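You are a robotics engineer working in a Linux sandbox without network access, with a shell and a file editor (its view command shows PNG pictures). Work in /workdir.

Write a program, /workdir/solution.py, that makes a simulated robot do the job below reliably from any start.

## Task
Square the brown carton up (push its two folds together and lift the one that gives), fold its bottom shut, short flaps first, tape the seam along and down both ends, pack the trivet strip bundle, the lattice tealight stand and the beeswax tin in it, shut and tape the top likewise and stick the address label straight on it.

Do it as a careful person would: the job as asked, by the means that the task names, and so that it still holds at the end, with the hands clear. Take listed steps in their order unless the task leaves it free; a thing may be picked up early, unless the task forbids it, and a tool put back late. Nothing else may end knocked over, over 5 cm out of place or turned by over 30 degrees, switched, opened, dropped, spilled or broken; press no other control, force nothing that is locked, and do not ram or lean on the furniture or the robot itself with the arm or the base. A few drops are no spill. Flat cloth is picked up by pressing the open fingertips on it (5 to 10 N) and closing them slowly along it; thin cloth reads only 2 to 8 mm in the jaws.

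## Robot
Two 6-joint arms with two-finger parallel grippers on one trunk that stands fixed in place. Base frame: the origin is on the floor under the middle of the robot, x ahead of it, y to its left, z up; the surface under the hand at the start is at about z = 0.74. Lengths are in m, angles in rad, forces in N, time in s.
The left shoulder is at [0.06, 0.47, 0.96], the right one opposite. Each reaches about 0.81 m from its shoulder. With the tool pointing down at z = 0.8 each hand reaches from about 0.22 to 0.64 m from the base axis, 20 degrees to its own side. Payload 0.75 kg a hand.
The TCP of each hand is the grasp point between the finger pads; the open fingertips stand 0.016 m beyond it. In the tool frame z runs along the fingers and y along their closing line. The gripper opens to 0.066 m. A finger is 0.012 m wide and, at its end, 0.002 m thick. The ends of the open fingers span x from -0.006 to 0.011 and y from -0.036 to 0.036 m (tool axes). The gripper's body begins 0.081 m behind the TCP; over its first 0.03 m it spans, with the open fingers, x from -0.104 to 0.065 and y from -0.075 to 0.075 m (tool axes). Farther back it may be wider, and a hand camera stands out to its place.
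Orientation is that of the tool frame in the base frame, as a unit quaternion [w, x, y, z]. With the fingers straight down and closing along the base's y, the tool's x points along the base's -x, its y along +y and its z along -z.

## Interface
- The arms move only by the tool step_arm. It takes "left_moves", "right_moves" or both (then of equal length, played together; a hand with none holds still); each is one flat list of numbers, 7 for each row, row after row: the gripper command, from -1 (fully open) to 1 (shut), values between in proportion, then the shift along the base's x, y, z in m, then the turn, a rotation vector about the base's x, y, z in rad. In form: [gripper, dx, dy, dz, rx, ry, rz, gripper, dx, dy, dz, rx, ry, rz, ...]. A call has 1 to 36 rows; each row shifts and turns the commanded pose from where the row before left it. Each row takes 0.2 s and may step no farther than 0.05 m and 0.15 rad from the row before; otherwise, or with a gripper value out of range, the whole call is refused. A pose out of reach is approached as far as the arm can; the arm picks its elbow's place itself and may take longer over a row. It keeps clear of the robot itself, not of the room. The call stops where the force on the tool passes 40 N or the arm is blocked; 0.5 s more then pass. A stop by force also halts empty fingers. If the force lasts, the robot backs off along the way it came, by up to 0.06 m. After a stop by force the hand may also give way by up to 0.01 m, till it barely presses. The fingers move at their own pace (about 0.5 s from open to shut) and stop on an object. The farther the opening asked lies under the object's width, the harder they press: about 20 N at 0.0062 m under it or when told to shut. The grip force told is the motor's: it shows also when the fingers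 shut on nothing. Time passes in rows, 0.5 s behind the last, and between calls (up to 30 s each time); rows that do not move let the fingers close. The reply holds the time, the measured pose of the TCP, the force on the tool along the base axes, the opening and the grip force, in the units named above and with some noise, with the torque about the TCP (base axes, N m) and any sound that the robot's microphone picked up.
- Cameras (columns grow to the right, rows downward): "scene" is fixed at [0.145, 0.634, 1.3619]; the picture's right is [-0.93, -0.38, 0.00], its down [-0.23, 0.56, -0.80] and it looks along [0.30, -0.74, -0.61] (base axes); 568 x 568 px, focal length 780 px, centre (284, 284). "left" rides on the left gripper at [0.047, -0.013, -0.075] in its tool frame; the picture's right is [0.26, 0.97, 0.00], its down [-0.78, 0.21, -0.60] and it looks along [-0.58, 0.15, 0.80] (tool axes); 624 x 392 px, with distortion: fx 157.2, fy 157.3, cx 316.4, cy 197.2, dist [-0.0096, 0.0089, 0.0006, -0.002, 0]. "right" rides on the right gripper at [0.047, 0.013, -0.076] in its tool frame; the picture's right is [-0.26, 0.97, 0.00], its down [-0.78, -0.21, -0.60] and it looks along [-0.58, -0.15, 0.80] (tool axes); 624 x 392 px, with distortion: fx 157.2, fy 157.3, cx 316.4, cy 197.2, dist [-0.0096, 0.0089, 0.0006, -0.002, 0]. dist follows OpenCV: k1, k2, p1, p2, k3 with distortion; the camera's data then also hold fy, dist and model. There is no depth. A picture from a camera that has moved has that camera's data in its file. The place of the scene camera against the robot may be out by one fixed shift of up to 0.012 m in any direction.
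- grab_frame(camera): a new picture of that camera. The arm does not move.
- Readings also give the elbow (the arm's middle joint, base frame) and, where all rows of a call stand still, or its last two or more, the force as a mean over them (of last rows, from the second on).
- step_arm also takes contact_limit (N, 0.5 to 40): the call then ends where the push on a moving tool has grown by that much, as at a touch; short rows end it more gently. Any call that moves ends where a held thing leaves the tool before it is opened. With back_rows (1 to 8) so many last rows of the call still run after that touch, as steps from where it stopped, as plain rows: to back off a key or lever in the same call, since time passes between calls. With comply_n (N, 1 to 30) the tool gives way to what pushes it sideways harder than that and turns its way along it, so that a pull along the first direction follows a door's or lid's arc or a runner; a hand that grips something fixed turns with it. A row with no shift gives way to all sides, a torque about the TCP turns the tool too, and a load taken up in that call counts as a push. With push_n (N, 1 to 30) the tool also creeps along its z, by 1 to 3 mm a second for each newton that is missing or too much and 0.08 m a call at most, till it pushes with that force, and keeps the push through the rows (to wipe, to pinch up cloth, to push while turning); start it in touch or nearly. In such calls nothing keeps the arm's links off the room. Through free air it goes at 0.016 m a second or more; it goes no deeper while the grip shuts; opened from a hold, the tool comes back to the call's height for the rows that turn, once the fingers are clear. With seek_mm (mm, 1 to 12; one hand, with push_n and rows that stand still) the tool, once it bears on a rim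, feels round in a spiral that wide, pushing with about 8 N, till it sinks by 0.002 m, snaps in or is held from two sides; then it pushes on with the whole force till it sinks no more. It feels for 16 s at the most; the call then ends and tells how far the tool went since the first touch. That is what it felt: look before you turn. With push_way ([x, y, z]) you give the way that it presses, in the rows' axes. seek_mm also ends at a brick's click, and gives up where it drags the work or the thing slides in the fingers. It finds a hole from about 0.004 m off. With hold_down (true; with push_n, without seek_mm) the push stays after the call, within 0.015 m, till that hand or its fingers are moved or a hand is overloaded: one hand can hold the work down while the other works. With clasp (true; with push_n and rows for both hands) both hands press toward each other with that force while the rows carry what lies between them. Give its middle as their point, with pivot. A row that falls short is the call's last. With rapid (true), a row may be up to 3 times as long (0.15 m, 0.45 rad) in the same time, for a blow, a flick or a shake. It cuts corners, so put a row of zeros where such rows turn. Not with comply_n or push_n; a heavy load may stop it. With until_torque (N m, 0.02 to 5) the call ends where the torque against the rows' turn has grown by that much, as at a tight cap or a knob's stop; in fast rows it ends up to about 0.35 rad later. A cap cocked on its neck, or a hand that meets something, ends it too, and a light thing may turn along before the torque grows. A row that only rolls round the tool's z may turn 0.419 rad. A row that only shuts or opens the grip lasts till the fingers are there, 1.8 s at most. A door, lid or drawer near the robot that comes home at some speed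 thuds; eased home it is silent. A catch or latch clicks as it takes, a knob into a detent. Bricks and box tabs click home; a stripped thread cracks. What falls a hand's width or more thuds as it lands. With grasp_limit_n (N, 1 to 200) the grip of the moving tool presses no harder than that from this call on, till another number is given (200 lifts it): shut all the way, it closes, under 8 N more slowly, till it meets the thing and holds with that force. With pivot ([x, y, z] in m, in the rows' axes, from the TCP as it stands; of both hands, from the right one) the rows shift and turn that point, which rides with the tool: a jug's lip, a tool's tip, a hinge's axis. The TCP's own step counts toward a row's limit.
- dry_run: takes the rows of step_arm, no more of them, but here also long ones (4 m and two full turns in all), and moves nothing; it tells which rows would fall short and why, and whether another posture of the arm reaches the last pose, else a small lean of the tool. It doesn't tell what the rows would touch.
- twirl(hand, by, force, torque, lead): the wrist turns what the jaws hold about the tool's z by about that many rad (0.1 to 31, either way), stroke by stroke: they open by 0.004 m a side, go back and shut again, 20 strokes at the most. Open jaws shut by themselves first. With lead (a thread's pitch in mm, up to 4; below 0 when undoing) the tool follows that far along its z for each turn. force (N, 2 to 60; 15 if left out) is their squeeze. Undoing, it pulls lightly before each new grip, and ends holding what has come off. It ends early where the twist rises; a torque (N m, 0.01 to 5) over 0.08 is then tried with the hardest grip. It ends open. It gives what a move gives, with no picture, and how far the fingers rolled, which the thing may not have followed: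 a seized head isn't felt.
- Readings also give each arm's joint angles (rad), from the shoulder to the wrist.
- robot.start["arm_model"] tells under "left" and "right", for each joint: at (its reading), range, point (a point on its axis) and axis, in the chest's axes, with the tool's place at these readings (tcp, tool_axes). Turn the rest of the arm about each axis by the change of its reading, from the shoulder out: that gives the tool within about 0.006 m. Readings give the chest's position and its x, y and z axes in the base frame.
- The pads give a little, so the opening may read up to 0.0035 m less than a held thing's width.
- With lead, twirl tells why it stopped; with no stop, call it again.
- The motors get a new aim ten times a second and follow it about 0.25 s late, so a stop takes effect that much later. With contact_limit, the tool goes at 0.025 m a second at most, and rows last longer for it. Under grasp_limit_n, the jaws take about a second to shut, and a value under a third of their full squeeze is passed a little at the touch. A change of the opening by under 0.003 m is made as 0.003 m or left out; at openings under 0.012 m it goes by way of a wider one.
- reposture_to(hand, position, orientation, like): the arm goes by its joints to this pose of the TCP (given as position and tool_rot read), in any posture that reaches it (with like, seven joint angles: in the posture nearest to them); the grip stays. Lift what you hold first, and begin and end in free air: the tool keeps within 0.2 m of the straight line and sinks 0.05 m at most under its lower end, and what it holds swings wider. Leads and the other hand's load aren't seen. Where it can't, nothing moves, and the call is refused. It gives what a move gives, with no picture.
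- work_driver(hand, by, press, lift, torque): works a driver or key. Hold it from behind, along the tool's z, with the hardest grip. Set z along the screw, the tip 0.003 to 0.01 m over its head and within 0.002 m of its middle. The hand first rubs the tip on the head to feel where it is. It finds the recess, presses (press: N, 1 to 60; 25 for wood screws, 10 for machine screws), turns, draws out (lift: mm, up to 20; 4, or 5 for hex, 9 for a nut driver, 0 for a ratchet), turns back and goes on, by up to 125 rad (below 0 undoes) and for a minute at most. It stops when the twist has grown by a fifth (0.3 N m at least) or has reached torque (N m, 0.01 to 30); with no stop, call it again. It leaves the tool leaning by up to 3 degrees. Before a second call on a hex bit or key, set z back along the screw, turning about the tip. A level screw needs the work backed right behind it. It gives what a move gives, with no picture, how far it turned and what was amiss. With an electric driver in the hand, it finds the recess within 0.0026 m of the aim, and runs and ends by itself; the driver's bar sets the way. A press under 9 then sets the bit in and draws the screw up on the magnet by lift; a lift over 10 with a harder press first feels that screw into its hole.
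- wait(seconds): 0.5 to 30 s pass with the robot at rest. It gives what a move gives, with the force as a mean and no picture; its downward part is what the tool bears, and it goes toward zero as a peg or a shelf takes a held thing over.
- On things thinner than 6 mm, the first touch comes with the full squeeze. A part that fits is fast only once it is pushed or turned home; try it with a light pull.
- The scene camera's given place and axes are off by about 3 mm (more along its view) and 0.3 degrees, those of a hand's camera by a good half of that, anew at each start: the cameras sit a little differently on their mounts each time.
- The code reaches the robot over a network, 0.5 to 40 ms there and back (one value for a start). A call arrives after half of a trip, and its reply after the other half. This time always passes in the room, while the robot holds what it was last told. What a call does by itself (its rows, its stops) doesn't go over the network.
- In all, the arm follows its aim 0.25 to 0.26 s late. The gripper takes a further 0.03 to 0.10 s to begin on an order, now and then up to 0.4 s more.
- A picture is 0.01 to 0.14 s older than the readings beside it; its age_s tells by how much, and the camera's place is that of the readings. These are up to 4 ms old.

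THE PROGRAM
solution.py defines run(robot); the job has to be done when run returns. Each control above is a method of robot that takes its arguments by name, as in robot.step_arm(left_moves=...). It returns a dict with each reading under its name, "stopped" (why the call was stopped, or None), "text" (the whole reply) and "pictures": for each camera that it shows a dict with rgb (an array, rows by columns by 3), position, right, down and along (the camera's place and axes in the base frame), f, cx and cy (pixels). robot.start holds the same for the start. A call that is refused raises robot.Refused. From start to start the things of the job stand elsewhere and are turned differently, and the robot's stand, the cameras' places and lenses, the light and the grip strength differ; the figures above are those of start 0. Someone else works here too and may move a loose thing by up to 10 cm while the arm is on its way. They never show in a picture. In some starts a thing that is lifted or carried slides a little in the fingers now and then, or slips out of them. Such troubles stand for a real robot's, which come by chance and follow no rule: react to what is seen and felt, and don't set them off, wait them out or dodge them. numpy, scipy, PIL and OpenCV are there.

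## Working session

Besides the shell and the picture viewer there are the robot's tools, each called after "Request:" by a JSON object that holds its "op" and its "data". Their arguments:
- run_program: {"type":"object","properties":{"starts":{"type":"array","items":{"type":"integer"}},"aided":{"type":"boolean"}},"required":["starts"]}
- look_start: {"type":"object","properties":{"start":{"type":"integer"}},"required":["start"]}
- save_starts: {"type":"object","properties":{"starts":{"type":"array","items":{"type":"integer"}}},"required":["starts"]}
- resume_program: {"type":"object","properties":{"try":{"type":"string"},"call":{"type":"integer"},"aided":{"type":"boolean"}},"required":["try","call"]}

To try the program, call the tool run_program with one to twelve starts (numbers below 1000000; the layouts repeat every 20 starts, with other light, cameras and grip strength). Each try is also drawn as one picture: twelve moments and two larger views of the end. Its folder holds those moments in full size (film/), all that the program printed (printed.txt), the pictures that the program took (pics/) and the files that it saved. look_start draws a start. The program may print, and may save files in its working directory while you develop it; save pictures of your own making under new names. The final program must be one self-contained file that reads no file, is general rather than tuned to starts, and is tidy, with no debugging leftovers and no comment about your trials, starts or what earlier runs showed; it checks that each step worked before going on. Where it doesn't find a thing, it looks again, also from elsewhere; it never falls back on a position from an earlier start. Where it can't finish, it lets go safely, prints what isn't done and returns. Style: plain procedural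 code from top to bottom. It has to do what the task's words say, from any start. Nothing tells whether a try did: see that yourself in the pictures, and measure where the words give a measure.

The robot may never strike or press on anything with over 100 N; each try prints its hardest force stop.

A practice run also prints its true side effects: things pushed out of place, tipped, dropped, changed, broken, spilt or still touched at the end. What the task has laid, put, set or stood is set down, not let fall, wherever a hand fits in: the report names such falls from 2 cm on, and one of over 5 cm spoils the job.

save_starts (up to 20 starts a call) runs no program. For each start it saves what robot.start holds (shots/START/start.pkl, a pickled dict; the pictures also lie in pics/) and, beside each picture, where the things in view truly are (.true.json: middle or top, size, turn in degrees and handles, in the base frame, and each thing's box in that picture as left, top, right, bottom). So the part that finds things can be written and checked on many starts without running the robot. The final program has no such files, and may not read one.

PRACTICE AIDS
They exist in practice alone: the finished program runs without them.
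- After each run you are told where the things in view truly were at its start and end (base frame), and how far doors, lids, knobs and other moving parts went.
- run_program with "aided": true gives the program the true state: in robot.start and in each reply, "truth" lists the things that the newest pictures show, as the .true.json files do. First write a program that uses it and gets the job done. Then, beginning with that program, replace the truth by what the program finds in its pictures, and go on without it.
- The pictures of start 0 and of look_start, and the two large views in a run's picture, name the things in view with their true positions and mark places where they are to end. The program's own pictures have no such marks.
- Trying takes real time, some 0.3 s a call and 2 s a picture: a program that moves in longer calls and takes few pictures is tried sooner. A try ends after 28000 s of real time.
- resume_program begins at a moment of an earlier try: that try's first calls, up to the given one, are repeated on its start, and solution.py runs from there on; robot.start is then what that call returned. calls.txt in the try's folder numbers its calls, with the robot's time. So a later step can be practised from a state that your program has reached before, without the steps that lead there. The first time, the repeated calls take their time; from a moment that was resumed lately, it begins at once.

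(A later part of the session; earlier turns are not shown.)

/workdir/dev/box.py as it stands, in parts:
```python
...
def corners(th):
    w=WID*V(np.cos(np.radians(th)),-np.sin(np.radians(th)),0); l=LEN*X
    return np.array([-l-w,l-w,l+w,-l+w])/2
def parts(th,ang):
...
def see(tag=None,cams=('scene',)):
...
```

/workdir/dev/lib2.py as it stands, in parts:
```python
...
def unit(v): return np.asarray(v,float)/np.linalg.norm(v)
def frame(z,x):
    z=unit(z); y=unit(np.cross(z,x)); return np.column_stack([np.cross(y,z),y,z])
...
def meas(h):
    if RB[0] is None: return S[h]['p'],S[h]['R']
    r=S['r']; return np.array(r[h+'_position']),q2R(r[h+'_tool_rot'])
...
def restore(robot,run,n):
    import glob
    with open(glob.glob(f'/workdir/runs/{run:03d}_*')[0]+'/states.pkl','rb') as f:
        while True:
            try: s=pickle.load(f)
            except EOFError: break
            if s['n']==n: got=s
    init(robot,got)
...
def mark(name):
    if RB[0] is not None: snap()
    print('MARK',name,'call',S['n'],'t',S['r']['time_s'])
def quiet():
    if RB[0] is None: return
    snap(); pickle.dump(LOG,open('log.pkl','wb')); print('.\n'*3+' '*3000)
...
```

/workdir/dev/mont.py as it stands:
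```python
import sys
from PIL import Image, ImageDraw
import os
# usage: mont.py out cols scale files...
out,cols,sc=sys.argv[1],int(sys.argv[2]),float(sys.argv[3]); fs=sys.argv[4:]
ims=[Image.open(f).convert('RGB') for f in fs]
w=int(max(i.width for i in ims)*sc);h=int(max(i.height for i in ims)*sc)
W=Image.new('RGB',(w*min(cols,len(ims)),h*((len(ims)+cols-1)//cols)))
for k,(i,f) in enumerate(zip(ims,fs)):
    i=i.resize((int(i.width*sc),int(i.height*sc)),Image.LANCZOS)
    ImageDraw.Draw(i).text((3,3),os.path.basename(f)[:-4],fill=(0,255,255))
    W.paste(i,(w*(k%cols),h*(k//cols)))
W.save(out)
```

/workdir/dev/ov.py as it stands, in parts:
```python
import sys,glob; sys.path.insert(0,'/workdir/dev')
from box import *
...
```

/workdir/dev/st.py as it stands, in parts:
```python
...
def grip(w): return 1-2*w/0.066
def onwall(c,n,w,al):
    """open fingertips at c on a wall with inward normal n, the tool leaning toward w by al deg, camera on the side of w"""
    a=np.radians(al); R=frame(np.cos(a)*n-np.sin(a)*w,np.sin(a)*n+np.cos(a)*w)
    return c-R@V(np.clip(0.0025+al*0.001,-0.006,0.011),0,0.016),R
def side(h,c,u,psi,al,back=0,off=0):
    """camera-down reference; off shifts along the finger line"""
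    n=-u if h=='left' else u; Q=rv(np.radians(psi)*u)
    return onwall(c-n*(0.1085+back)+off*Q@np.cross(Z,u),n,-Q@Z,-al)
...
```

```bash
cd /workdir && dev/p
```

```text
/workdir/runs/030_start2
before n=45 t=38 [ 0.37  -0.114  0.812] yaw -96 Z [ 0.99 -0.11 -0.  ] th 79  
MARK beside call 49 t 44.1
    l [0.391 0.043 0.836] e [1. 0. 1.] [ 0. -0.  0.] F [-6.  4.  4.] gap 0.0496 q [-0.6  0.9  1.7 -2.   1.3  1.1]
    r [ 0.358 -0.245  0.835] e [ 0. -1. -1.] [ 0. -0.  0.] F [-4. -1.  3.] gap 0.0496 q [ 0.1  0.8  2.3  1.8  1.6 -1.5]
0.02 n=51 t=45 [ 0.37  -0.114  0.812] yaw -96 Z [ 0.99 -0.11 -0.  ] th 79  
      X [-0.1092 -0.994  -0.0009]
    l [0.39  0.032 0.836] e [ 1. -1.  0.] [ 0. -0.  0.] F [-5.  5.  4.] gap 0.0496 q [-0.6  0.9  1.7 -2.   1.3  1.1]
    r [ 0.361 -0.235  0.835] e [ 2. -0. -0.] [ 0. -0. -0.] F [-4. -2.  4.] gap 0.0496 q [ 0.1  0.8  2.3  1.8  1.6 -1.5]
0.01 n=53 t=46 [ 0.371 -0.107  0.812] yaw -96 Z [ 0.99 -0.1  -0.  ] th 79  
      X [-0.1028 -0.9947 -0.0011]
    l [0.388 0.023 0.836] e [ 0. -1.  0.] [ 0. -0.  0.] F [-6.  4.  5.] gap 0.0496 q [-0.6  0.9  1.7 -2.   1.3  1.1]
    r [ 0.361 -0.226  0.835] e [ 0. -1. -1.] [ 0.  0. -0.] F [-4. -2.  3.] gap 0.0496 q [ 0.2  0.8  2.3  1.8  1.5 -1.5]
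0.0 n=55 t=48 [ 0.371 -0.098  0.812] yaw -96 Z [ 0.99 -0.1   0.  ] th 80  
      X [-0.1026 -0.9947 -0.0007]
    l [0.391 0.021 0.836] e [4. 3. 1.] [ 0. -0.  1.] F [-6.  7.  4.] gap 0.0496 q [-0.6  0.9  1.7 -2.   1.3  1.1]
    r [ 0.364 -0.222  0.835] e [ 3. -3. -0.] [ 0.  0. -1.] F [-4. -4.  5.] gap 0.0496 q [ 0.2  0.8  2.3  1.9  1.5 -1.5]
-0.005 n=57 t=49 [ 0.374 -0.098  0.813] yaw -96 Z [ 0.99 -0.11 -0.  ] th 83  
      X [-0.1053 -0.9944  0.0012]
    l [0.395 0.019 0.836] e [9. 6. 1.] [ 0. -0.  1.] F [-6.  9.  5.] gap 0.0493 q [-0.6  0.9  1.7 -2.   1.3  1.1]
    r [ 0.365 -0.219  0.836] e [ 4. -5.  0.] [ 0.  0. -1.] F [-4. -6.  6.] gap 0.0499 q [ 0.2  0.8  2.3  1.9  1.5 -1.5]
-0.01 n=59 t=49 [ 0.376 -0.1    0.813] yaw -97 Z [ 0.99 -0.12 -0.  ] th 89  
      X [-0.1174 -0.9931 -0.0023]
{'left': np.float64(-0.003127449963298481), 'right': np.float64(-0.005931380568110473)}
    l [0.39  0.02  0.836] e [ 2. -0.  1.] [ 0. -0.  0.] F [ 7.  1. -5.] gap 0.0493 q [-0.6  0.9  1.7 -2.   1.3  1.1]
    r [ 0.362 -0.219  0.835] e [ 1. -0. -0.] [ 0.  0. -0.] F [ 4. -3.  0.] gap 0.0496 q [ 0.2  0.8  2.3  1.9  1.5 -1.5]
clasped n=61 t=50 [ 0.372 -0.1    0.813] yaw -96 Z [ 0.99 -0.1  -0.  ] th 89  
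    l [0.387 0.019 0.917] e [-1. -1. -5.] [ 0.  0. -0.] F [ 7.  2. -8.] gap 0.0496 q [-0.6  0.7  1.7 -2.   1.2  0.9]
    r [ 0.36  -0.219  0.92 ] e [-2. -0. -2.] [-0.  0.  0.] F [ 4. -4. -6.] gap 0.0496 q [ 0.2  0.5  2.4  1.8  1.5 -1.2]
up n=63 t=52 [ 0.368 -0.1    0.897] yaw -96 Z [ 0.99 -0.1  -0.  ] th 87  
    l [ 0.34  -0.034  0.895] e [-12.  -9.   0.] [-0. -0. -1.] F [-3.  4. -2.] gap 0.0496 q [-0.8  0.6  1.8 -1.9  0.8 -0.8]
    r [ 0.35  -0.268  0.896] e [-2.  3.  1.] [ 0. -0.  1.] F [-3. -1. -3.] gap 0.0496 q [0.  0.3 2.3 1.4 1.3 0.5]
turned n=65 t=56 [ 0.357 -0.146  0.881] yaw -64 Z [ 0.    0.25 -0.97] th 64  
    l [ 0.342 -0.036  0.863] e [-10. -10.   8.] [-1. -0. -1.] F [-3.  4.  4.] gap 0.0496 q [-0.8  0.7  1.8 -2.   0.8 -0.7]
    r [ 0.35  -0.266  0.856] e [-2.  5.  0.] [ 0. -0.  1.] F [-5. -1.  4.] gap 0.0496 q [0.1 0.5 2.3 1.5 1.2 0.4]
down n=67 t=57 [ 0.361 -0.151  0.861] yaw -64 Z [-0. -0. -1.] th 62  
free n=69 t=58 [ 0.361 -0.151  0.861] yaw -64 Z [ 0.  0. -1.] th 62  
MARK stood call 69 t 58.1
```

```bash
cd /workdir
cat >> dev/st.py <<'EOF'
def hinge(st,name):
    """middle of a flap's hinge, its outward normal and the way along which it stands open"""
    p,R,th,ang=st; m=parts(th,{})['%s %s flap'%name]; up=R@unit(m['centre']-m['pivot']); return p+R@m['pivot'],np.cross(up,R@m['axis']),up
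EOF
cat > solution.py <<'EOF'
import sys; sys.path.insert(0,'/workdir/dev')
from st import *
def run(robot):
    restore(robot,30,69)
    go(*[(S[h]['p']+0.16*Z+0.02*Y*s,) for h,s in zip(HANDS,(1,-1))])
    def pose(h,st,a,r=0.055,out=0.004,tilt=25):
        c,o,up=hinge(st,(h,'bottom')); a=np.radians(a); d=up*np.cos(a)-o*np.sin(a); n=o*np.cos(a)+up*np.sin(a)
        t=np.radians(tilt); R=frame(-Z*np.cos(t)-o*np.sin(t),-X)
        return tip(c+r*d+out*n,R),R,1
    st=see('before')
    for h in HANDS: p,R,g=pose(h,st,0,out=0.03); rep(h,p+0.06*Z,R,like=(*S[h]['q'][:3],*((-1,1,0) if h=='left' else (1,1,0))))
    go(*[pose(h,st,0,out=0.03) for h in HANDS]); sh()
    for a in (0,15,30,45,60,75,90):
        go(*[pose(h,st,a) for h in HANDS],step=0.008,free=False); st=see(a)
    sh()
    go(*[(S[h]['p']+0.08*Z,) for h in HANDS],step=0.01,free=False); see('rel')
    mark('ninety')
    quiet()
EOF
dev/dry | grep -v "^ *X\|yaw"; python3 -c "
import sys; sys.path.insert(0,'/workdir/dev')
from st import *
print(hinge((O,np.eye(3),90,{}),('left','bottom')),hinge((O,np.eye(3),90,{}),('front','top')))"
```

```text
    l [ 0.316 -0.018  0.978] q [-1.   0.4  1.3 -0.3  1.1 -0.9]
    r [ 0.407 -0.284  0.978] q [0.3 0.1 1.8 0.5 1.1 0.1]
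    l [ 0.314 -0.103  0.927] q [-1.1  0.8  0.9 -0.2  1.1 -1. ]
    r [ 0.409 -0.199  0.927] q [0.5 0.2 1.8 0.5 0.9 0.3]
MARK ninety call 81 t 58.1
(array([-0.1067,  0.    , -0.047 ]), array([-1., -0., -0.]), array([ 0.,  0., -1.])) (array([0.    , 0.0718, 0.0505]), array([0., 1., 0.]), array([0., 0., 1.]))
```

Request:
{"op": "resume_program", "data": {"try": "030_start2", "call": 69, "aided": true}}

```text
start 2: the program crashed; ended at 70 s after 13 calls; force stops 0; side effects: order carton right bottom is still touched; order carton left bottom is still touched; picture: runs/031_start2/film.png
truly, at the start (base frame, m): brown carton middle [0.371, -0.112, 0.742], turned -94.0 degrees; trivet strip bundle middle [0.488, 0.189, 0.749], turned 120.0 degrees; brown carton inside top [0.326, -0.11, 0.813], turned -94.0 degrees; lattice tealight stand middle [0.52, 0.034, 0.76], turned -112.0 degrees; beeswax tin middle [0.327, 0.083, 0.75], turned 36.0 degrees; address label middle [0.62, 0.187, 0.815], turned -103.0 degrees; brown carton left bottom flap middle [0.291, -0.072, 0.748], turned to 0.0 degrees (shut 90.0, open 0.0); brown carton front bottom flap middle [0.285, -0.107, 0.742], turned to 0.0 degrees (shut 90.0, open 0.0); brown carton left wall middle [0.373, -0.077, 0.748], turned to 2.0 degrees (shut 90.0, open 0.0); brown carton back bottom flap middle [0.276, -0.247, 0.751], turned to 0.0 degrees (shut 90.0, open 0.0); brown carton back wall middle [0.362, -0.252, 0.751], turned to 178.0 degrees (shut 90.0, open 0.0); brown carton left top flap middle [0.455, -0.082, 0.748], turned to 0.0 degrees (shut 90.0, open 0.0); brown carton front top flap middle [0.457, -0.118, 0.742], turned to 0.0 degrees (shut 90.0, open 0.0); label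 feeder middle [0.645, 0.181, 0.777], turned -103.0 degrees; brown carton back top flap middle [0.448, -0.257, 0.751], turned to 0.0 degrees (shut 90.0, open 0.0); leaflet middle [0.694, -0.167, 0.873], turned -91.0 degrees
truly, at the end (base frame, m): brown carton middle [0.304, -0.183, 0.861], turned -13.0 degrees; trivet strip bundle middle [0.488, 0.189, 0.749], turned 120.0 degrees; brown carton inside top [0.321, -0.113, 0.906], turned -13.0 degrees; lattice tealight stand middle [0.522, 0.038, 0.76], turned -114.0 degrees; beeswax tin middle [0.327, 0.083, 0.75], turned 36.0 degrees; address label middle [0.62, 0.187, 0.815], turned -103.0 degrees; brown carton left bottom flap middle [0.264, -0.124, 0.944], turned to 4.5 degrees (shut 90.0, open 0.0); brown carton right bottom flap middle [0.468, -0.171, 0.944], turned to 4.0 degrees (shut 90.0, open 0.0); brown carton front bottom flap middle [0.304, -0.184, 0.948], turned to -1.5 degrees (shut 90.0, open 0.0); brown carton back bottom flap middle [0.428, -0.111, 0.948], turned to -1.5 degrees (shut 90.0, open 0.0); brown carton right wall middle [0.469, -0.173, 0.861], turned to 41.8 degrees (shut 90.0, open 0.0); brown carton left wall middle [0.263, -0.122, 0.861], turned to 41.8 degrees (shut 90.0, open 0.0); brown carton back wall middle [0.428, -0.112, 0.861], turned to 138.2 degrees (shut 90.0, open 0.0); brown carton right top flap middle [0.469, -0.173, 0.779], turned to 0.0 degrees (shut 90.0, open 0.0); brown carton left top flap middle [0.263, -0.122, 0.779], turned to 1.3 degrees (shut 90.0, open 0.0); brown carton back top flap middle [0.428, -0.112, 0.775], turned to 0.1 degrees (shut 90.0, open 0.0)
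truly, parts that move: brown carton left bottom flap turns from 90 (shut) to 0 (open) degrees: 0 at the start, 0 to 7.4 on the way, 4.5 at the end; brown carton front bottom flap turns from 90 (shut) to 0 (open) degrees: 0 at the start, -2.6 to 0 on the way, -1.5 at the end; brown carton left wall turns from 90 (shut) to 0 (open) degrees: 2 at the start, 2 to 89.3 on the way, 41.8 at the end; brown carton back bottom flap turns from 90 (shut) to 0 (open) degrees: 0 at the start, -2.4 to 0 on the way, -1.5 at the end; brown carton back wall turns from 90 (shut) to 0 (open) degrees: 178 at the start, 90.7 to 178 on the way, 138.2 at the end; brown carton left top flap turns from 90 (shut) to 0 (open) degrees: 0 at the start, 0 to 1.3 on the way, 1.3 at the end; brown carton front top flap turns from 90 (shut) to 0 (open) degrees: 0 at the start, 0 to 0.1 on the way, 0.1 at the end; brown carton back top flap turns from 90 (shut) to 0 (open) degrees: 0 at the start, 0 to 0.1 on the way, 0.1 at the end
before n=71 t=60 [ 0.361 -0.151  0.861] yaw -64 Z [-0.  0. -1.] th 62  
    l [ 0.315 -0.021  0.98 ] e [-1. -2.  3.] [-0.  0.  0.] F [ 1. -1.  3.] gap 0.0 q [-1.   0.4  1.3 -0.3  1.1 -0.9]
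    r [ 0.407 -0.285  0.978] e [-0. -1.  1.] [-0.  1.  0.] F [2. 0. 3.] gap 0.0 q [0.3 0.1 1.8 0.5 1.2 0.1]
0 n=76 t=66 [ 0.361 -0.151  0.861] yaw -64 Z [-0.  0. -1.] th 62  
15 n=78 t=67 [ 0.362 -0.15   0.861] yaw -62 Z [-0.  0. -1.] th 63 lb=6 rb=5 
30 n=80 t=68 [ 0.364 -0.15   0.861] yaw -45 Z [ 0.  0. -1.] th 51 bb=-2 fb=-2 lb=7 rb=7 
45 n=82 t=70 [ 0.366 -0.147  0.861] yaw -13 Z [-0.  0. -1.] th 42 bb=-1 fb=-1 lb=4 rb=4 
Traceback (most recent call last):
  File "solution.py", line 14, in run
    go(*[pose(h,st,a) for h in HANDS],step=0.008,free=False); st=see(a)
    ~~^^^^^^^^^^^^^^^^^^^^^^^^^^^^^^^^^^^^^^^^^^^^^^^^^^^^^^
  File "/workdir/dev/lib2.py", line 135, in go
    return play({h:[(*blend((S[h]['p'],S[h]['R']),e,t),e[2],S[h]['F']+t*(e[3]-S[h]['F'])) for t in ts] for h,e in d.items()},**kw)
  File "/workdir/dev/lib2.py", line 116, in play
    if q is None: raise ValueError(f'{h} out of reach {p} {R[:,2]}')
                  ^^^^^^^^^^^^^^^^^^^^^^^^^^^^^^^^^^^^^^^^^^^^^^^^^^
ValueError: left out of reach [ 0.2816 -0.1561  0.9539] [ 0.2023 -0.3709 -0.9064]
```

```bash
cd /workdir && dev/p; python3 dev/mont.py /tmp/m.png 3 0.75 $(ls runs/031_start2/pics/*scene.png | tail -9 | sed -n '1p;4p;5p;7p;8p;9p')
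```

```text
/workdir/runs/031_start2
before n=71 t=60 [ 0.361 -0.151  0.861] yaw -64 Z [-0.  0. -1.] th 62  
    l [ 0.315 -0.021  0.98 ] e [-1. -2.  3.] [-0.  0.  0.] F [ 1. -1.  3.] gap 0.0 q [-1.   0.4  1.3 -0.3  1.1 -0.9]
    r [ 0.407 -0.285  0.978] e [-0. -1.  1.] [-0.  1.  0.] F [2. 0. 3.] gap 0.0 q [0.3 0.1 1.8 0.5 1.2 0.1]
0 n=76 t=66 [ 0.361 -0.151  0.861] yaw -64 Z [-0.  0. -1.] th 62  
15 n=78 t=67 [ 0.362 -0.15   0.861] yaw -62 Z [-0.  0. -1.] th 63 lb=6 rb=5 
30 n=80 t=68 [ 0.364 -0.15   0.861] yaw -45 Z [ 0.  0. -1.] th 51 bb=-2 fb=-2 lb=7 rb=7 
45 n=82 t=70 [ 0.366 -0.147  0.861] yaw -13 Z [-0.  0. -1.] th 42 bb=-1 fb=-1 lb=4 rb=4 
Traceback (most recent call last):
  File "solution.py", line 14, in run
    go(*[pose(h,st,a) for h in HANDS],step=0.008,free=False); st=see(a)
    ~~^^^^^^^^^^^^^^^^^^^^^^^^^^^^^^^^^^^^^^^^^^^^^^^^^^^^^^
  File "/workdir/dev/lib2.py", line 135, in go
    return play({h:[(*blend((S[h]['p'],S[h]['R']),e,t),e[2],S[h]['F']+t*(e[3]-S[h]['F'])) for t in ts] for h,e in d.items()},**kw)
  File "/workdir/dev/lib2.py", line 116, in play
    if q is None: raise ValueError(f'{h} out of reach {p} {R[:,2]}')
                  ^^^^^^^^^^^^^^^^^^^^^^^^^^^^^^^^^^^^^^^^^^^^^^^^^^
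ValueError: left out of reach [ 0.2816 -0.1561  0.9539] [ 0.2023 -0.3709 -0.9064]
```

View /tmp/m.png

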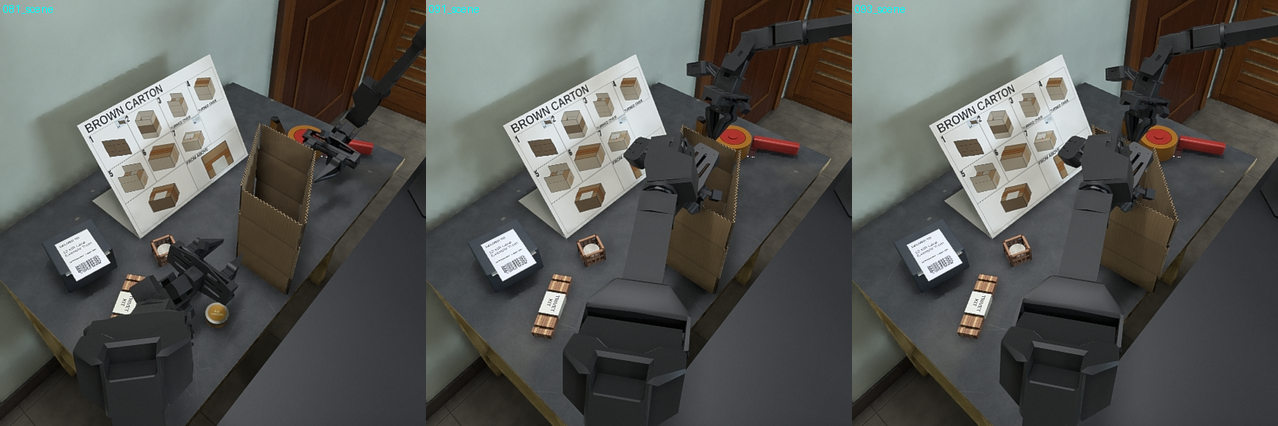

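```bash
cd /workdir
cat > solution.py <<'EOF'
import sys; sys.path.insert(0,'/workdir/dev')
from st import *
def run(robot):
    restore(robot,30,63)
    sg={'left':-1,'right':1}; g=grip(0.05); off=0.022; back={'left':-0.0031,'right':-0.0059}; F=7
    u=unit(S['left']['p']-S['right']['p']); up=(S['left']['p']+S['right']['p'])/2-0.022*Z-u*0.0014; up[2]=0.9
    for psi in range(90,181,10):
        go(*[side(h,up,u,psi,0,back[h],off)+(g,F*sg[h]*u) for h in HANDS],turn=0.09); sh(); q=see(psi); print('      X',q[1][:,0],'Y',q[1][:,1])
    for t in (0,15,30):
      for x in (0.29,0.25):
        R=frame(Ry(t)@X,Y); p,Rm=meas('right')
        r=robot.dry_run(right_moves=[-1,0,0,0.15,0,0,0, -1,*(V(x,-0.13,0.883)-p-0.15*Z),*lg(R@Rm.T)]); print(t,x,r['text'][:400])
    quiet()
EOF

```

```text
(no output)
```

Request:
{"op": "resume_program", "data": {"try": "030_start2", "call": 63, "aided": true}}

```text
start 2: the program ran to its end; ended at 62 s after 26 calls; force stops 0; side effects: order carton right is still touched; order carton left is still touched; picture: runs/032_start2/film.png
truly, at the start (base frame, m): brown carton middle [0.371, -0.112, 0.742], turned -94.0 degrees; trivet strip bundle middle [0.488, 0.189, 0.749], turned 120.0 degrees; brown carton inside top [0.326, -0.11, 0.813], turned -94.0 degrees; lattice tealight stand middle [0.52, 0.034, 0.76], turned -112.0 degrees; beeswax tin middle [0.327, 0.083, 0.75], turned 36.0 degrees; address label middle [0.62, 0.187, 0.815], turned -103.0 degrees; brown carton left bottom flap middle [0.291, -0.072, 0.748], turned to 0.0 degrees (shut 90.0, open 0.0); brown carton front bottom flap middle [0.285, -0.107, 0.742], turned to 0.0 degrees (shut 90.0, open 0.0); brown carton left wall middle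 [0.373, -0.077, 0.748], turned to 2.0 degrees (shut 90.0, open 0.0); brown carton back bottom flap middle [0.276, -0.247, 0.751], turned to 0.0 degrees (shut 90.0, open 0.0); brown carton back wall middle [0.362, -0.252, 0.751], turned to 178.0 degrees (shut 90.0, open 0.0); brown carton left top flap middle [0.455, -0.082, 0.748], turned to 0.0 degrees (shut 90.0, open 0.0); brown carton front top flap middle [0.457, -0.118, 0.742], turned to 0.0 degrees (shut 90.0, open 0.0); label feeder middle [0.645, 0.181, 0.777], turned -103.0 degrees; brown carton back top flap middle [0.448, -0.257, 0.751], turned to 0.0 degrees (shut 90.0, open 0.0); leaflet middle [0.694, -0.167, 0.873], turned -91.0 degrees
truly, at the end (base frame, m): brown carton middle [0.308, -0.09, 0.923], turned -92.0 degrees; trivet strip bundle middle [0.488, 0.189, 0.749], turned 120.0 degrees; brown carton inside top [0.38, -0.093, 0.968], turned -92.0 degrees; lattice tealight stand middle [0.522, 0.038, 0.76], turned -114.0 degrees; beeswax tin middle [0.327, 0.083, 0.75], turned 36.0 degrees; address label middle [0.62, 0.187, 0.815], turned -103.0 degrees; brown carton right wall middle [0.376, -0.208, 0.921], turned to 82.1 degrees (shut 90.0, open 0.0); brown carton left wall middle [0.383, 0.005, 0.925], turned to 82.1 degrees (shut 90.0, open 0.0); brown carton right top flap middle [0.376, -0.207, 0.838], turned to 0.0 degrees (shut 90.0, open 0.0); brown carton left top flap middle [0.384, 0.006, 0.843], turned to 1.3 degrees (shut 90.0, open 0.0); brown carton right bottom flap middle [0.375, -0.21, 1.003], turned to 0.0 degrees (shut 90.0, open 0.0); brown carton left bottom flap middle [0.382, 0.004, 1.007], turned to 0.0 degrees (shut 90.0, open 0.0); brown carton back wall middle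 [0.45, -0.113, 0.923], turned to 97.9 degrees (shut 90.0, open 0.0); brown carton back top flap middle [0.451, -0.112, 0.837], turned to 0.0 degrees (shut 90.0, open 0.0); brown carton back bottom flap middle [0.449, -0.115, 1.01], turned to 0.0 degrees (shut 90.0, open 0.0); brown carton front top flap middle [0.309, -0.088, 0.836], turned to 0.1 degrees (shut 90.0, open 0.0)
truly, parts that move: brown carton left bottom flap turns from 90 (shut) to 0 (open) degrees: 0 at the start, 0 to 0 on the way, 0 at the end; brown carton front bottom flap turns from 90 (shut) to 0 (open) degrees: 0 at the start, 0 to 0 on the way, 0 at the end; brown carton left wall turns from 90 (shut) to 0 (open) degrees: 2 at the start, 2 to 89.3 on the way, 82.1 at the end; brown carton back bottom flap turns from 90 (shut) to 0 (open) degrees: 0 at the start, 0 to 0 on the way, 0 at the end; brown carton back wall turns from 90 (shut) to 0 (open) degrees: 178 at the start, 90.7 to 178 on the way, 97.9 at the end; brown carton left top flap turns from 90 (shut) to 0 (open) degrees: 0 at the start, 0 to 1.3 on the way, 1.3 at the end; brown carton front top flap turns from 90 (shut) to 0 (open) degrees: 0 at the start, 0 to 0.1 on the way, 0.1 at the end; brown carton back top flap turns from 90 (shut) to 0 (open) degrees: 0 at the start, 0 to 0 on the way, 0 at the end
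```

```bash
cd /workdir && dev/p 420
```

```text
/workdir/runs/032_start2
    l [0.387 0.019 0.916] e [-2. -1. -6.] [ 1.  0. -0.] F [-5. 10. -0.] gap 0.0496 q [-0.6  0.7  1.7 -2.   1.2  0.9]
    r [ 0.362 -0.219  0.922] e [-1. -0.  0.] [-0.  0.  0.] F [-5. -7.  2.] gap 0.0496 q [ 0.2  0.4  2.3  1.8  1.5 -1.2]
90 n=65 t=53 [ 0.37  -0.1    0.898] yaw -95 Z [ 1.   -0.09  0.  ] th 86  
      X [-0.0918 -0.9948  0.0432] Y [-0.0035 -0.0431 -0.9991]
    l [0.393 0.019 0.919] e [-1. -0. -2.] [ 1. -0. -0.] F [-6. 12.  1.] gap 0.0496 q [-0.6  0.7  1.7 -2.   1.2  0.8]
    r [ 0.367 -0.219  0.92 ] e [ 0.  0. -2.] [-0. -0.  0.] F [-6. -7.  4.] gap 0.0496 q [ 0.2  0.5  2.3  1.8  1.5 -1.1]
100 n=67 t=54 [ 0.37  -0.1    0.902] yaw -95 Z [ 0.98 -0.09 -0.17] th 87  
      X [-0.0872 -0.996   0.0218] Y [-0.1667 -0.007  -0.986 ]
    l [0.396 0.018 0.918] e [-1. -1. -2.] [ 1. -0. -0.] F [-8. 11.  3.] gap 0.0496 q [-0.6  0.7  1.7 -2.   1.2  0.6]
    r [ 0.37  -0.22   0.918] e [-1. -0. -1.] [-0.  0.  0.] F [-6. -6.  3.] gap 0.0496 q [ 0.2  0.5  2.3  1.8  1.5 -0.9]
110 n=69 t=54 [ 0.369 -0.1    0.905] yaw -95 Z [ 0.94 -0.08 -0.34] th 86  
      X [-0.0798 -0.9966  0.0211] Y [-0.3412  0.0074 -0.94  ]
    l [0.399 0.018 0.916] e [-1. -0. -1.] [ 1. -0. -0.] F [-7. 11.  2.] gap 0.0496 q [-0.6  0.7  1.7 -2.   1.2  0.4]
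    r [ 0.373 -0.219  0.916] e [-1.  1. -2.] [-0. -0.  0.] F [-7. -6.  4.] gap 0.0496 q [ 0.2  0.5  2.3  1.8  1.5 -0.7]
120 n=71 t=56 [ 0.369 -0.099  0.908] yaw -94 Z [ 0.86 -0.07 -0.5 ] th 86  
      X [-0.0747 -0.9971  0.0165] Y [-0.4965  0.0228 -0.8678]
    l [0.402 0.018 0.914] e [-1. -0. -1.] [ 1. -0. -0.] F [-7. 11.  2.] gap 0.0496 q [-0.6  0.7  1.7 -2.   1.2  0.2]
    r [ 0.375 -0.22   0.914] e [-2.  0. -1.] [-0. -0.  0.] F [-7. -6.  3.] gap 0.0496 q [ 0.2  0.5  2.3  1.8  1.5 -0.5]
130 n=73 t=57 [ 0.37  -0.1    0.911] yaw -94 Z [ 0.77 -0.06 -0.64] th 85  
      X [-0.067  -0.9976  0.0143] Y [-0.6363  0.0317 -0.7708]
    l [0.404 0.017 0.911] e [-2. -1. -2.] [ 1. -0. -0.] F [-6. 12.  2.] gap 0.0496 q [-0.6  0.8  1.7 -2.   1.2  0. ]
    r [ 0.378 -0.221  0.911] e [-1. -0. -1.] [ 0. -0.  0.] F [-6. -7.  3.] gap 0.0496 q [ 0.2  0.5  2.3  1.8  1.5 -0.4]
140 n=75 t=58 [ 0.371 -0.1    0.914] yaw -93 Z [ 0.64 -0.05 -0.76] th 84  
      X [-0.0542 -0.9984  0.0147] Y [-0.7623  0.0319 -0.6465]
    l [0.406 0.016 0.909] e [-2. -1. -0.] [ 0. -0. -0.] F [-6. 11.  3.] gap 0.0496 q [-0.6  0.8  1.7 -1.9  1.3 -0.1]
    r [ 0.38  -0.221  0.909] e [-1. -0. -0.] [ 0. -0.  0.] F [-6. -7.  4.] gap 0.0496 q [ 0.2  0.5  2.3  1.8  1.5 -0.2]
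150 n=77 t=58 [ 0.372 -0.1    0.917] yaw -93 Z [ 0.51 -0.03 -0.86] th 83  
      X [-0.05   -0.9987  0.0076] Y [-0.8615  0.0393 -0.5062]
    l [0.406 0.016 0.904] e [-3. -2. -1.] [ 0. -0. -0.] F [-5. 10.  1.] gap 0.0496 q [-0.6  0.8  1.6 -1.9  1.3 -0.3]
    r [ 0.382 -0.221  0.905] e [-1. -0. -0.] [-0. -0.  0.] F [-5. -6.  4.] gap 0.0496 q [ 0.2  0.5  2.3  1.8  1.5 -0. ]
160 n=79 t=60 [ 0.374 -0.1    0.918] yaw -92 Z [ 0.35 -0.02 -0.94] th 82  
      X [-0.0409 -0.9991  0.0063] Y [-0.937   0.0361 -0.3474]
    l [0.407 0.016 0.901] e [-2. -2. -0.] [ 0. -0. -0.] F [-6. 10.  3.] gap 0.0496 q [-0.6  0.8  1.6 -1.9  1.3 -0.5]
    r [ 0.383 -0.221  0.901] e [-0. -0. -0.] [ 0. -0.  0.] F [-5. -4.  2.] gap 0.0496 q [0.2 0.6 2.3 1.8 1.5 0.1]
170 n=81 t=61 [ 0.376 -0.101  0.921] yaw -92 Z [ 0.19  0.   -0.98] th 82  
      X [-0.0352 -0.9993 -0.0088] Y [-0.9821  0.0363 -0.185 ]
    l [0.407 0.016 0.898] e [-2. -2.  1.] [-0. -1. -0.] F [-5.  9.  3.] gap 0.0496 q [-0.6  0.8  1.6 -2.   1.3 -0.6]
    r [ 0.383 -0.221  0.898] e [ 0. -0. -0.] [ 0. -0.  0.] F [-5. -5.  4.] gap 0.0496 q [0.2 0.6 2.3 1.8 1.5 0.3]
180 n=83 t=62 [ 0.379 -0.102  0.923] yaw -92 Z [ 0.01  0.02 -1.  ] th 82  
      X [-0.0326 -0.9993 -0.0188] Y [-0.9994  0.0328 -0.0098]
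0 0.29 right hand would fall short: row 2 (row 2: joint 4 at its end (1 is at the shoulder); short by 0.115 m and 1.1 rad; another posture of the arm reaches the last pose)
0 0.25 right hand would fall short: row 2 (row 2: joint 4 at its end (1 is at the shoulder); short by 0.13 m and 1.134 rad; no clear posture reaches the last pose from here; it does with the tool turned by [0.0, 0.524, 0.0] rad about the base axes)
15 0.29 right hand would fall short: row 2 (row 2: joint 4 at its end (1 is at the shoulder); short by 0.107 m and 0.96 rad; another posture of the arm reaches the last pose)
15 0.25 right hand would fall short: row 2 (row 2: joint 4 at its end (1 is at the shoulder); short by 0.121 m and 0.995 rad; no clear posture reaches the last pose from here; it does with the tool turned by [0.0, 0.262, 0.0] rad about the base axes)
30 0.29 right hand would fall short: row 2 (row 2: joint 4 at its end (1 is at the shoulder); short by 0.095 m and 0.803 rad; another posture of the arm reaches the last pose)
30 0.25 right hand would fall short: row 2 (row 2: joint 4 at its end (1 is at the shoulder); short by 0.109 m and 0.838 rad; another posture of the arm reaches the last pose)
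```

```bash
cd /workdir
cat > solution.py <<'EOF'
import sys; sys.path.insert(0,'/workdir/dev')
from st import *
def run(robot):
    restore(robot,32,83)
    sg={'left':-1,'right':1}; g=grip(0.05); off=0.022; back={'left':-0.0031,'right':-0.0059}; F=7
    c=V(0.34,-0.12,0.9)
    go(*[side(h,c,Y,180,0,back[h],off)+(g,F*sg[h]*Y) for h in HANDS],step=0.01); see('over')
    c[2]=0.842
    go(*[side(h,c,Y,180,-8,back[h],off)+(g,F*sg[h]*Y) for h in HANDS],step=0.01); sh(); see('down')
    go(*[side(h,c,Y,180,-8,0.03,off)+(g,) for h in HANDS],step=0.01,free=False); st=see('free'); mark('stood')
    def pose(h,st,a,r=0.04,out=0.003,tilt=35):
        c,o,up=hinge(st,(h,'bottom')); a=np.radians(a); d=up*np.cos(a)-o*np.sin(a); n=o*np.cos(a)+up*np.sin(a)
        return onwall(c+r*d+out*n,-o,Z,90-tilt)+(-1,)
    go(*[pose(h,st,0,out=0.04) for h in HANDS]); sh()
    for a in (0,20,40,60,75,90):
        go(*[pose(h,st,a) for h in HANDS],step=0.008,free=False); see(a)
    sh(); mark('ninety')
    go(*[pose(h,st,20) for h in HANDS],step=0.008,free=False); see('rel')
    for a in (90,105,120,135):
        go(*[pose(h,st,a) for h in HANDS],step=0.008,free=False); see(a)
    sh()
    go(*[(S[h]['p']+0.06*Z,) for h in HANDS],step=0.006,free=False); see('rel')
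    mark('short')
    quiet()
EOF
dev/dry | grep -v "^ *X\|yaw"
```

```text
    l [0.362 0.003 0.834] q [-0.7  0.8  1.8 -2.2  1.1 -0.4]
    r [ 0.362 -0.24   0.834] q [0.1 0.7 2.2 1.6 1.4 0.2]
MARK stood call 86 t 61.6
    l [0.392 0.061 1.02 ] q [-0.7  0.4  1.3 -0.6  1.2 -2. ]
    r [ 0.365 -0.267  1.014] q [ 0.3 -0.2  2.   0.6  1.1  1.8]
    l [ 0.379 -0.017  0.981] q [-0.8  0.6  1.1 -0.5  1.1 -2.1]
    r [ 0.379 -0.188  0.978] q [0.5 0.  1.9 0.6 0.9 1.9]
MARK ninety call 93 t 61.6
    l [ 0.381 -0.007  0.952] q [-0.8  0.5  1.3 -0.6  1.  -2. ]
    r [ 0.378 -0.197  0.949] q [0.5 0.1 2.  0.7 0.8 1.8]
MARK short call 99 t 61.6
```

Request:
{"op": "resume_program", "data": {"try": "032_start2", "call": 83, "aided": true}}

```text
start 2: the program ran to its end; ended at 84 s after 31 calls; force stops 0; side effects: order carton is still touched; order carton left bottom is still touched; order carton right bottom is still touched; order carton front bottom is still touched; picture: runs/033_start2/film.png
truly, at the start (base frame, m): brown carton middle [0.371, -0.112, 0.742], turned -94.0 degrees; trivet strip bundle middle [0.488, 0.189, 0.749], turned 120.0 degrees; brown carton inside top [0.326, -0.11, 0.813], turned -94.0 degrees; lattice tealight stand middle [0.52, 0.034, 0.76], turned -112.0 degrees; beeswax tin middle [0.327, 0.083, 0.75], turned 36.0 degrees; address label middle [0.62, 0.187, 0.815], turned -103.0 degrees; brown carton left bottom flap middle [0.291, -0.072, 0.748], turned to 0.0 degrees (shut 90.0, open 0.0); brown carton front bottom flap middle [0.285, -0.107, 0.742], turned to 0.0 degrees (shut 90.0, open 0.0); brown carton left wall middle [0.373, -0.077, 0.748], turned to 2.0 degrees (shut 90.0, open 0.0); brown carton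 back bottom flap middle [0.276, -0.247, 0.751], turned to 0.0 degrees (shut 90.0, open 0.0); brown carton back wall middle [0.362, -0.252, 0.751], turned to 178.0 degrees (shut 90.0, open 0.0); brown carton left top flap middle [0.455, -0.082, 0.748], turned to 0.0 degrees (shut 90.0, open 0.0); brown carton front top flap middle [0.457, -0.118, 0.742], turned to 0.0 degrees (shut 90.0, open 0.0); label feeder middle [0.645, 0.181, 0.777], turned -103.0 degrees; brown carton back top flap middle [0.448, -0.257, 0.751], turned to 0.0 degrees (shut 90.0, open 0.0); leaflet middle [0.694, -0.167, 0.873], turned -91.0 degrees
truly, at the end (base frame, m): brown carton middle [0.25, -0.139, 0.877], turned -48.0 degrees; trivet strip bundle middle [0.488, 0.189, 0.749], turned 120.0 degrees; brown carton inside top [0.305, -0.084, 0.911], turned -48.0 degrees; lattice tealight stand middle [0.522, 0.038, 0.76], turned -114.0 degrees; beeswax tin middle [0.327, 0.083, 0.75], turned 36.0 degrees; address label middle [0.62, 0.187, 0.815], turned -103.0 degrees; brown carton right bottom flap middle [0.392, -0.197, 0.97], turned to 0.3 degrees (shut 90.0, open 0.0); brown carton right wall middle [0.391, -0.212, 0.889], turned to 52.6 degrees (shut 90.0, open 0.0); brown carton left bottom flap middle [0.253, -0.039, 0.942], turned to 1.4 degrees (shut 90.0, open 0.0); brown carton back bottom flap middle [0.394, -0.111, 0.958], turned to 0.0 degrees (shut 90.0, open 0.0); brown carton back wall middle [0.393, -0.127, 0.873], turned to 127.4 degrees (shut 90.0, open 0.0); brown carton left wall middle [0.252, -0.054, 0.86], turned to 52.6 degrees (shut 90.0, open 0.0); brown carton front bottom flap middle [0.251, -0.123, 0.962], turned to -0.2 degrees (shut 90.0, open 0.0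); brown carton right top flap middle [0.39, -0.228, 0.809], turned to 0.0 degrees (shut 90.0, open 0.0); brown carton back top flap middle [0.392, -0.144, 0.788], turned to 1.1 degrees (shut 90.0, open 0.0); brown carton left top flap middle [0.251, -0.07, 0.78], turned to 1.3 degrees (shut 90.0, open 0.0)
truly, parts that move: brown carton left bottom flap turns from 90 (shut) to 0 (open) degrees: 0 at the start, 0 to 3.1 on the way, 1.4 at the end; brown carton front bottom flap turns from 90 (shut) to 0 (open) degrees: 0 at the start, -0.2 to 0 on the way, -0.2 at the end; brown carton left wall turns from 90 (shut) to 0 (open) degrees: 2 at the start, 2 to 86.9 on the way, 52.6 at the end; brown carton back bottom flap turns from 90 (shut) to 0 (open) degrees: 0 at the start, 0 to 0 on the way, 0 at the end; brown carton back wall turns from 90 (shut) to 0 (open) degrees: 178 at the start, 93.1 to 178 on the way, 127.4 at the end; brown carton left top flap turns from 90 (shut) to 0 (open) degrees: 0 at the start, 0 to 1.3 on the way, 1.3 at the end; brown carton front top flap turns from 90 (shut) to 0 (open) degrees: 0 at the start, -1 to 0.4 on the way, -1 at the end; brown carton back top flap turns from 90 (shut) to 0 (open) degrees: 0 at the start, 0 to 2.3 on the way, 1.1 at the end
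```

```bash
cd /workdir && dev/p
```

```text
/workdir/runs/033_start2
over n=85 t=63 [ 0.346 -0.12   0.92 ] yaw -87 Z [-0.  0. -1.] th 83  
    l [0.361 0.002 0.837] e [-1. -1.  3.] [-0. -0. -0.] F [-5. 13.  6.] gap 0.0496 q [-0.7  0.8  1.8 -2.2  1.1 -0.4]
    r [ 0.363 -0.241  0.837] e [ 1. -1.  4.] [ 1. -0. -0.] F [-4. -8.  8.] gap 0.0496 q [0.1 0.7 2.2 1.6 1.4 0.2]
down n=87 t=65 [ 0.347 -0.121  0.861] yaw -86 Z [ 0.  0. -1.] th 82  
free n=89 t=66 [ 0.346 -0.121  0.861] yaw -86 Z [ 0.  0. -1.] th 82  
MARK stood call 89 t 66.5
    l [0.341 0.044 0.953] e [-2.  0. -2.] [ 0.  0. -0.] F [ 1.  1. -4.] gap 0.0657 q [-0.8  0.3  1.6 -0.6  0.8 -2. ]
    r [ 0.346 -0.286  0.953] e [-3. -1. -2.] [0. 0. 0.] F [ 1. -0. -5.] gap 0.0657 q [ 0.2 -0.1  2.2  0.7  1.   1.5]
0 n=92 t=70 [ 0.346 -0.121  0.861] yaw -86 Z [-0. -0. -1.] th 82  
20 n=94 t=71 [ 0.349 -0.119  0.861] yaw -76 Z [ 0.  0. -1.] th 70 lb=3 rb=3 
40 n=96 t=72 [ 0.34  -0.118  0.861] yaw -59 Z [-0. -0. -1.] th 58 lb=2 rb=1 
60 n=98 t=73 [ 0.328 -0.12   0.861] yaw -50 Z [-0. -0. -1.] th 50 lb=2 
75 n=100 t=74 [ 0.322 -0.12   0.861] yaw -45 Z [-0. -0. -1.] th 46 lb=2 
90 n=102 t=75 [ 0.322 -0.12   0.861] yaw -44 Z [-0. -0. -1.] th 45 lb=2 
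    l [ 0.339 -0.033  0.92 ] e [1. 3. 2.] [-0.  0.  0.] F [2. 0. 4.] gap 0.0657 q [-0.9  0.5  1.4 -0.5  0.8 -2.1]
    r [ 0.357 -0.208  0.918] e [ 2. -2.  0.] [-0.  0. -0.] F [ 3. -2.  5.] gap 0.0654 q [0.5 0.1 2.1 0.8 0.8 1.6]
MARK ninety call 102 t 74.8
rel n=104 t=76 [ 0.318 -0.131  0.876] yaw -48 Z [ 0.02 -0.16 -0.99] th 68 lb=1 
90 n=106 t=78 [ 0.321 -0.12   0.861] yaw -44 Z [-0.  0. -1.] th 45 lb=1 
105 n=108 t=79 [ 0.324 -0.118  0.861] yaw -43 Z [-0.  0. -1.] th 42 lb=1 
120 n=110 t=80 [ 0.325 -0.118  0.861] yaw -43 Z [ 0.  0. -1.] th 41 lb=1 
135 n=112 t=81 [ 0.326 -0.116  0.861] yaw -43 Z [ 0.  0. -1.] th 40 bt=2 lb=1 
    l [ 0.338 -0.026  0.894] e [-0. -0.  5.] [-0.  0.  0.] F [-0. -1.  3.] gap 0.0657 q [-0.9  0.5  1.5 -0.6  0.7 -2.1]
    r [ 0.361 -0.204  0.912] e [ 7. 11. 23.] [ 3. -1. -1.] F [-1.  0. 27.] gap 0.066 q [0.5 0.1 2.2 0.9 0.7 1.5]
rel n=114 t=84 [ 0.322 -0.133  0.875] yaw -48 Z [-0.01 -0.19 -0.98] th 53  
MARK short call 114 t 83.8
```

```bash
cd /workdir
cat > solution.py <<'EOF'
import sys; sys.path.insert(0,'/workdir/dev')
from st import *
def run(robot):
    restore(robot,33,89)
    p,R,th,_=see('before'); d0=corners(th)[2]; d1=corners(90)[2]
    R=R@rv([0,0,np.arctan2(d0[1],d0[0])-np.arctan2(d1[1],d1[0])])
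    def pose(h,a,back=0,r=0.05,lean=45,skew=30,gap=0.05):
        s=1 if h=='left' else -1; u=s*R[:,0]; v=-s*R[:,1]; k=np.radians(skew); d=u*np.cos(k)+v*np.sin(k); a=np.radians(a)
        m=p-0.1085*u-0.0735*v+0.047*Z+r*(np.sin(a)*u+np.cos(a)*Z)+gap/2*(v*np.cos(k)+u*np.sin(k))-back*d
        return onwall(m,d,Z,90-lean)+(grip(gap),)
    go(*[(S[h]['p']+0.1*Z+0.03*Y*s,) for h,s in zip(HANDS,(1,-1))])
    go(*[pose(h,0,0.06) for h in HANDS]); sh()
    for b in (0.02,0.01,0): go(*[pose(h,0,b) for h in HANDS],step=0.008,free=False); see(b)
    for a in (10,20,30,45,60,75,90):
        go(*[pose(h,a) for h in HANDS],step=0.008,free=False); see(a); sh()
    mark('ninety')
    for a in (75,60,45,30): go(*[pose(h,a) for h in HANDS],step=0.008,free=False)
    see('rel'); go(*[pose(h,20,0.05) for h in HANDS],step=0.008,free=False); see('rel')
    mark('short')
    quiet()
EOF
dev/dry | grep -v "^ *X\|yaw" | head -8
```

```text
   LIMIT left [0.266 0.045 0.958] [-1.12  0.04  2.13 -3.1  -0.09 -0.07]
    l [0.251 0.041 0.962] q [-1.2  0.   2.1 -2.7 -0.3 -0.6]
    r [ 0.442 -0.283  0.962] q [0.1 0.4 1.5 0.7 1.6 1. ]
    l [ 0.282 -0.018  0.961] q [-1.2  0.2  1.8 -2.8 -0.3 -0.5]
    r [ 0.41  -0.223  0.961] q [0.3 0.4 1.6 0.8 1.5 1.1]
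    l [ 0.282 -0.027  0.959] q [-1.2  0.3  1.8 -2.8 -0.4 -0.5]
    r [ 0.41  -0.214  0.959] q [0.3 0.4 1.6 0.8 1.5 1.1]
    l [ 0.283 -0.035  0.955] q [-1.2  0.3  1.7 -2.8 -0.4 -0.5]
```

Request:
{"op": "resume_program", "data": {"try": "033_start2", "call": 89, "aided": true}}

```text
start 2: the program ran to its end; ended at 83 s after 30 calls; force stops 0; side effects: none; picture: runs/034_start2/film.png
truly, at the start (base frame, m): brown carton middle [0.371, -0.112, 0.742], turned -94.0 degrees; trivet strip bundle middle [0.488, 0.189, 0.749], turned 120.0 degrees; brown carton inside top [0.326, -0.11, 0.813], turned -94.0 degrees; lattice tealight stand middle [0.52, 0.034, 0.76], turned -112.0 degrees; beeswax tin middle [0.327, 0.083, 0.75], turned 36.0 degrees; address label middle [0.62, 0.187, 0.815], turned -103.0 degrees; brown carton left bottom flap middle [0.291, -0.072, 0.748], turned to 0.0 degrees (shut 90.0, open 0.0); brown carton front bottom flap middle [0.285, -0.107, 0.742], turned to 0.0 degrees (shut 90.0, open 0.0); brown carton left wall middle [0.373, -0.077, 0.748], turned to 2.0 degrees (shut 90.0, open 0.0); brown carton back bottom flap middle [0.276, -0.247, 0.751], turned to 0.0 degrees (shut 90.0, open 0.0); brown carton back wall middle [0.362, -0.252, 0.751], turned to 178.0 degrees (shut 90.0, open 0.0); brown carton left top flap middle [0.455, -0.082, 0.748], turned to 0.0 degrees (shut 90.0, open 0.0); brown carton front top flap middle [0.457, -0.118, 0.742], turned to 0.0 degrees (shut 90.0, open 0.0); label feeder middle [0.645, 0.181, 0.777], turned -103.0 degrees; brown carton back top flap middle [0.448, -0.257, 0.751], turned to 0.0 degrees (shut 90.0, open 0.0); leaflet middle [0.694, -0.167, 0.873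], turned -91.0 degrees
truly, at the end (base frame, m): brown carton middle [0.28, -0.154, 0.861], turned -81.0 degrees; trivet strip bundle middle [0.488, 0.189, 0.749], turned 120.0 degrees; brown carton inside top [0.351, -0.143, 0.906], turned -81.0 degrees; lattice tealight stand middle [0.522, 0.038, 0.76], turned -114.0 degrees; beeswax tin middle [0.327, 0.083, 0.75], turned 36.0 degrees; address label middle [0.62, 0.187, 0.815], turned -103.0 degrees; brown carton left bottom flap middle [0.335, -0.045, 0.944], turned to -0.2 degrees (shut 90.0, open 0.0); brown carton right bottom flap middle [0.368, -0.256, 0.944], turned to 0.1 degrees (shut 90.0, open 0.0); brown carton left wall middle [0.335, -0.045, 0.861], turned to 83.3 degrees (shut 90.0, open 0.0); brown carton right wall middle [0.369, -0.257, 0.861], turned to 83.3 degrees (shut 90.0, open 0.0); brown carton front bottom flap middle [0.28, -0.154, 0.948], turned to -0.3 degrees (shut 90.0, open 0.0); brown carton back bottom flap middle [0.424, -0.148, 0.948], turned to 0.0 degrees (shut 90.0, open 0.0); brown carton left top flap middle [0.335, -0.046, 0.779], turned to 1.3 degrees (shut 90.0, open 0.0); brown carton back wall middle [0.424, -0.148, 0.861], turned to 96.7 degrees (shut 90.0, open 0.0); brown carton right top flap middle [0.368, -0.257, 0.779], turned to 0.0 degrees (shut 90.0, open 0.0); brown carton front top flap middle [0.28, -0.154, 0.775], turned to 0.4 degrees (shut 90.0, open 0.0)
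truly, parts that move: brown carton left bottom flap turns from 90 (shut) to 0 (open) degrees: 0 at the start, -0.2 to 0 on the way, -0.2 at the end; brown carton front bottom flap turns from 90 (shut) to 0 (open) degrees: 0 at the start, -0.3 to 0 on the way, -0.3 at the end; brown carton left wall turns from 90 (shut) to 0 (open) degrees: 2 at the start, 2 to 83.7 on the way, 83.3 at the end; brown carton back bottom flap turns from 90 (shut) to 0 (open) degrees: 0 at the start, 0 to 0 on the way, 0 at the end; brown carton back wall turns from 90 (shut) to 0 (open) degrees: 178 at the start, 96.3 to 178 on the way, 96.7 at the end; brown carton left top flap turns from 90 (shut) to 0 (open) degrees: 0 at the start, 0 to 1.3 on the way, 1.3 at the end; brown carton front top flap turns from 90 (shut) to 0 (open) degrees: 0 at the start, 0 to 0.4 on the way, 0.4 at the end; brown carton back top flap turns from 90 (shut) to 0 (open) degrees: 0 at the start, 0 to 0.2 on the way, 0.1 at the end
```

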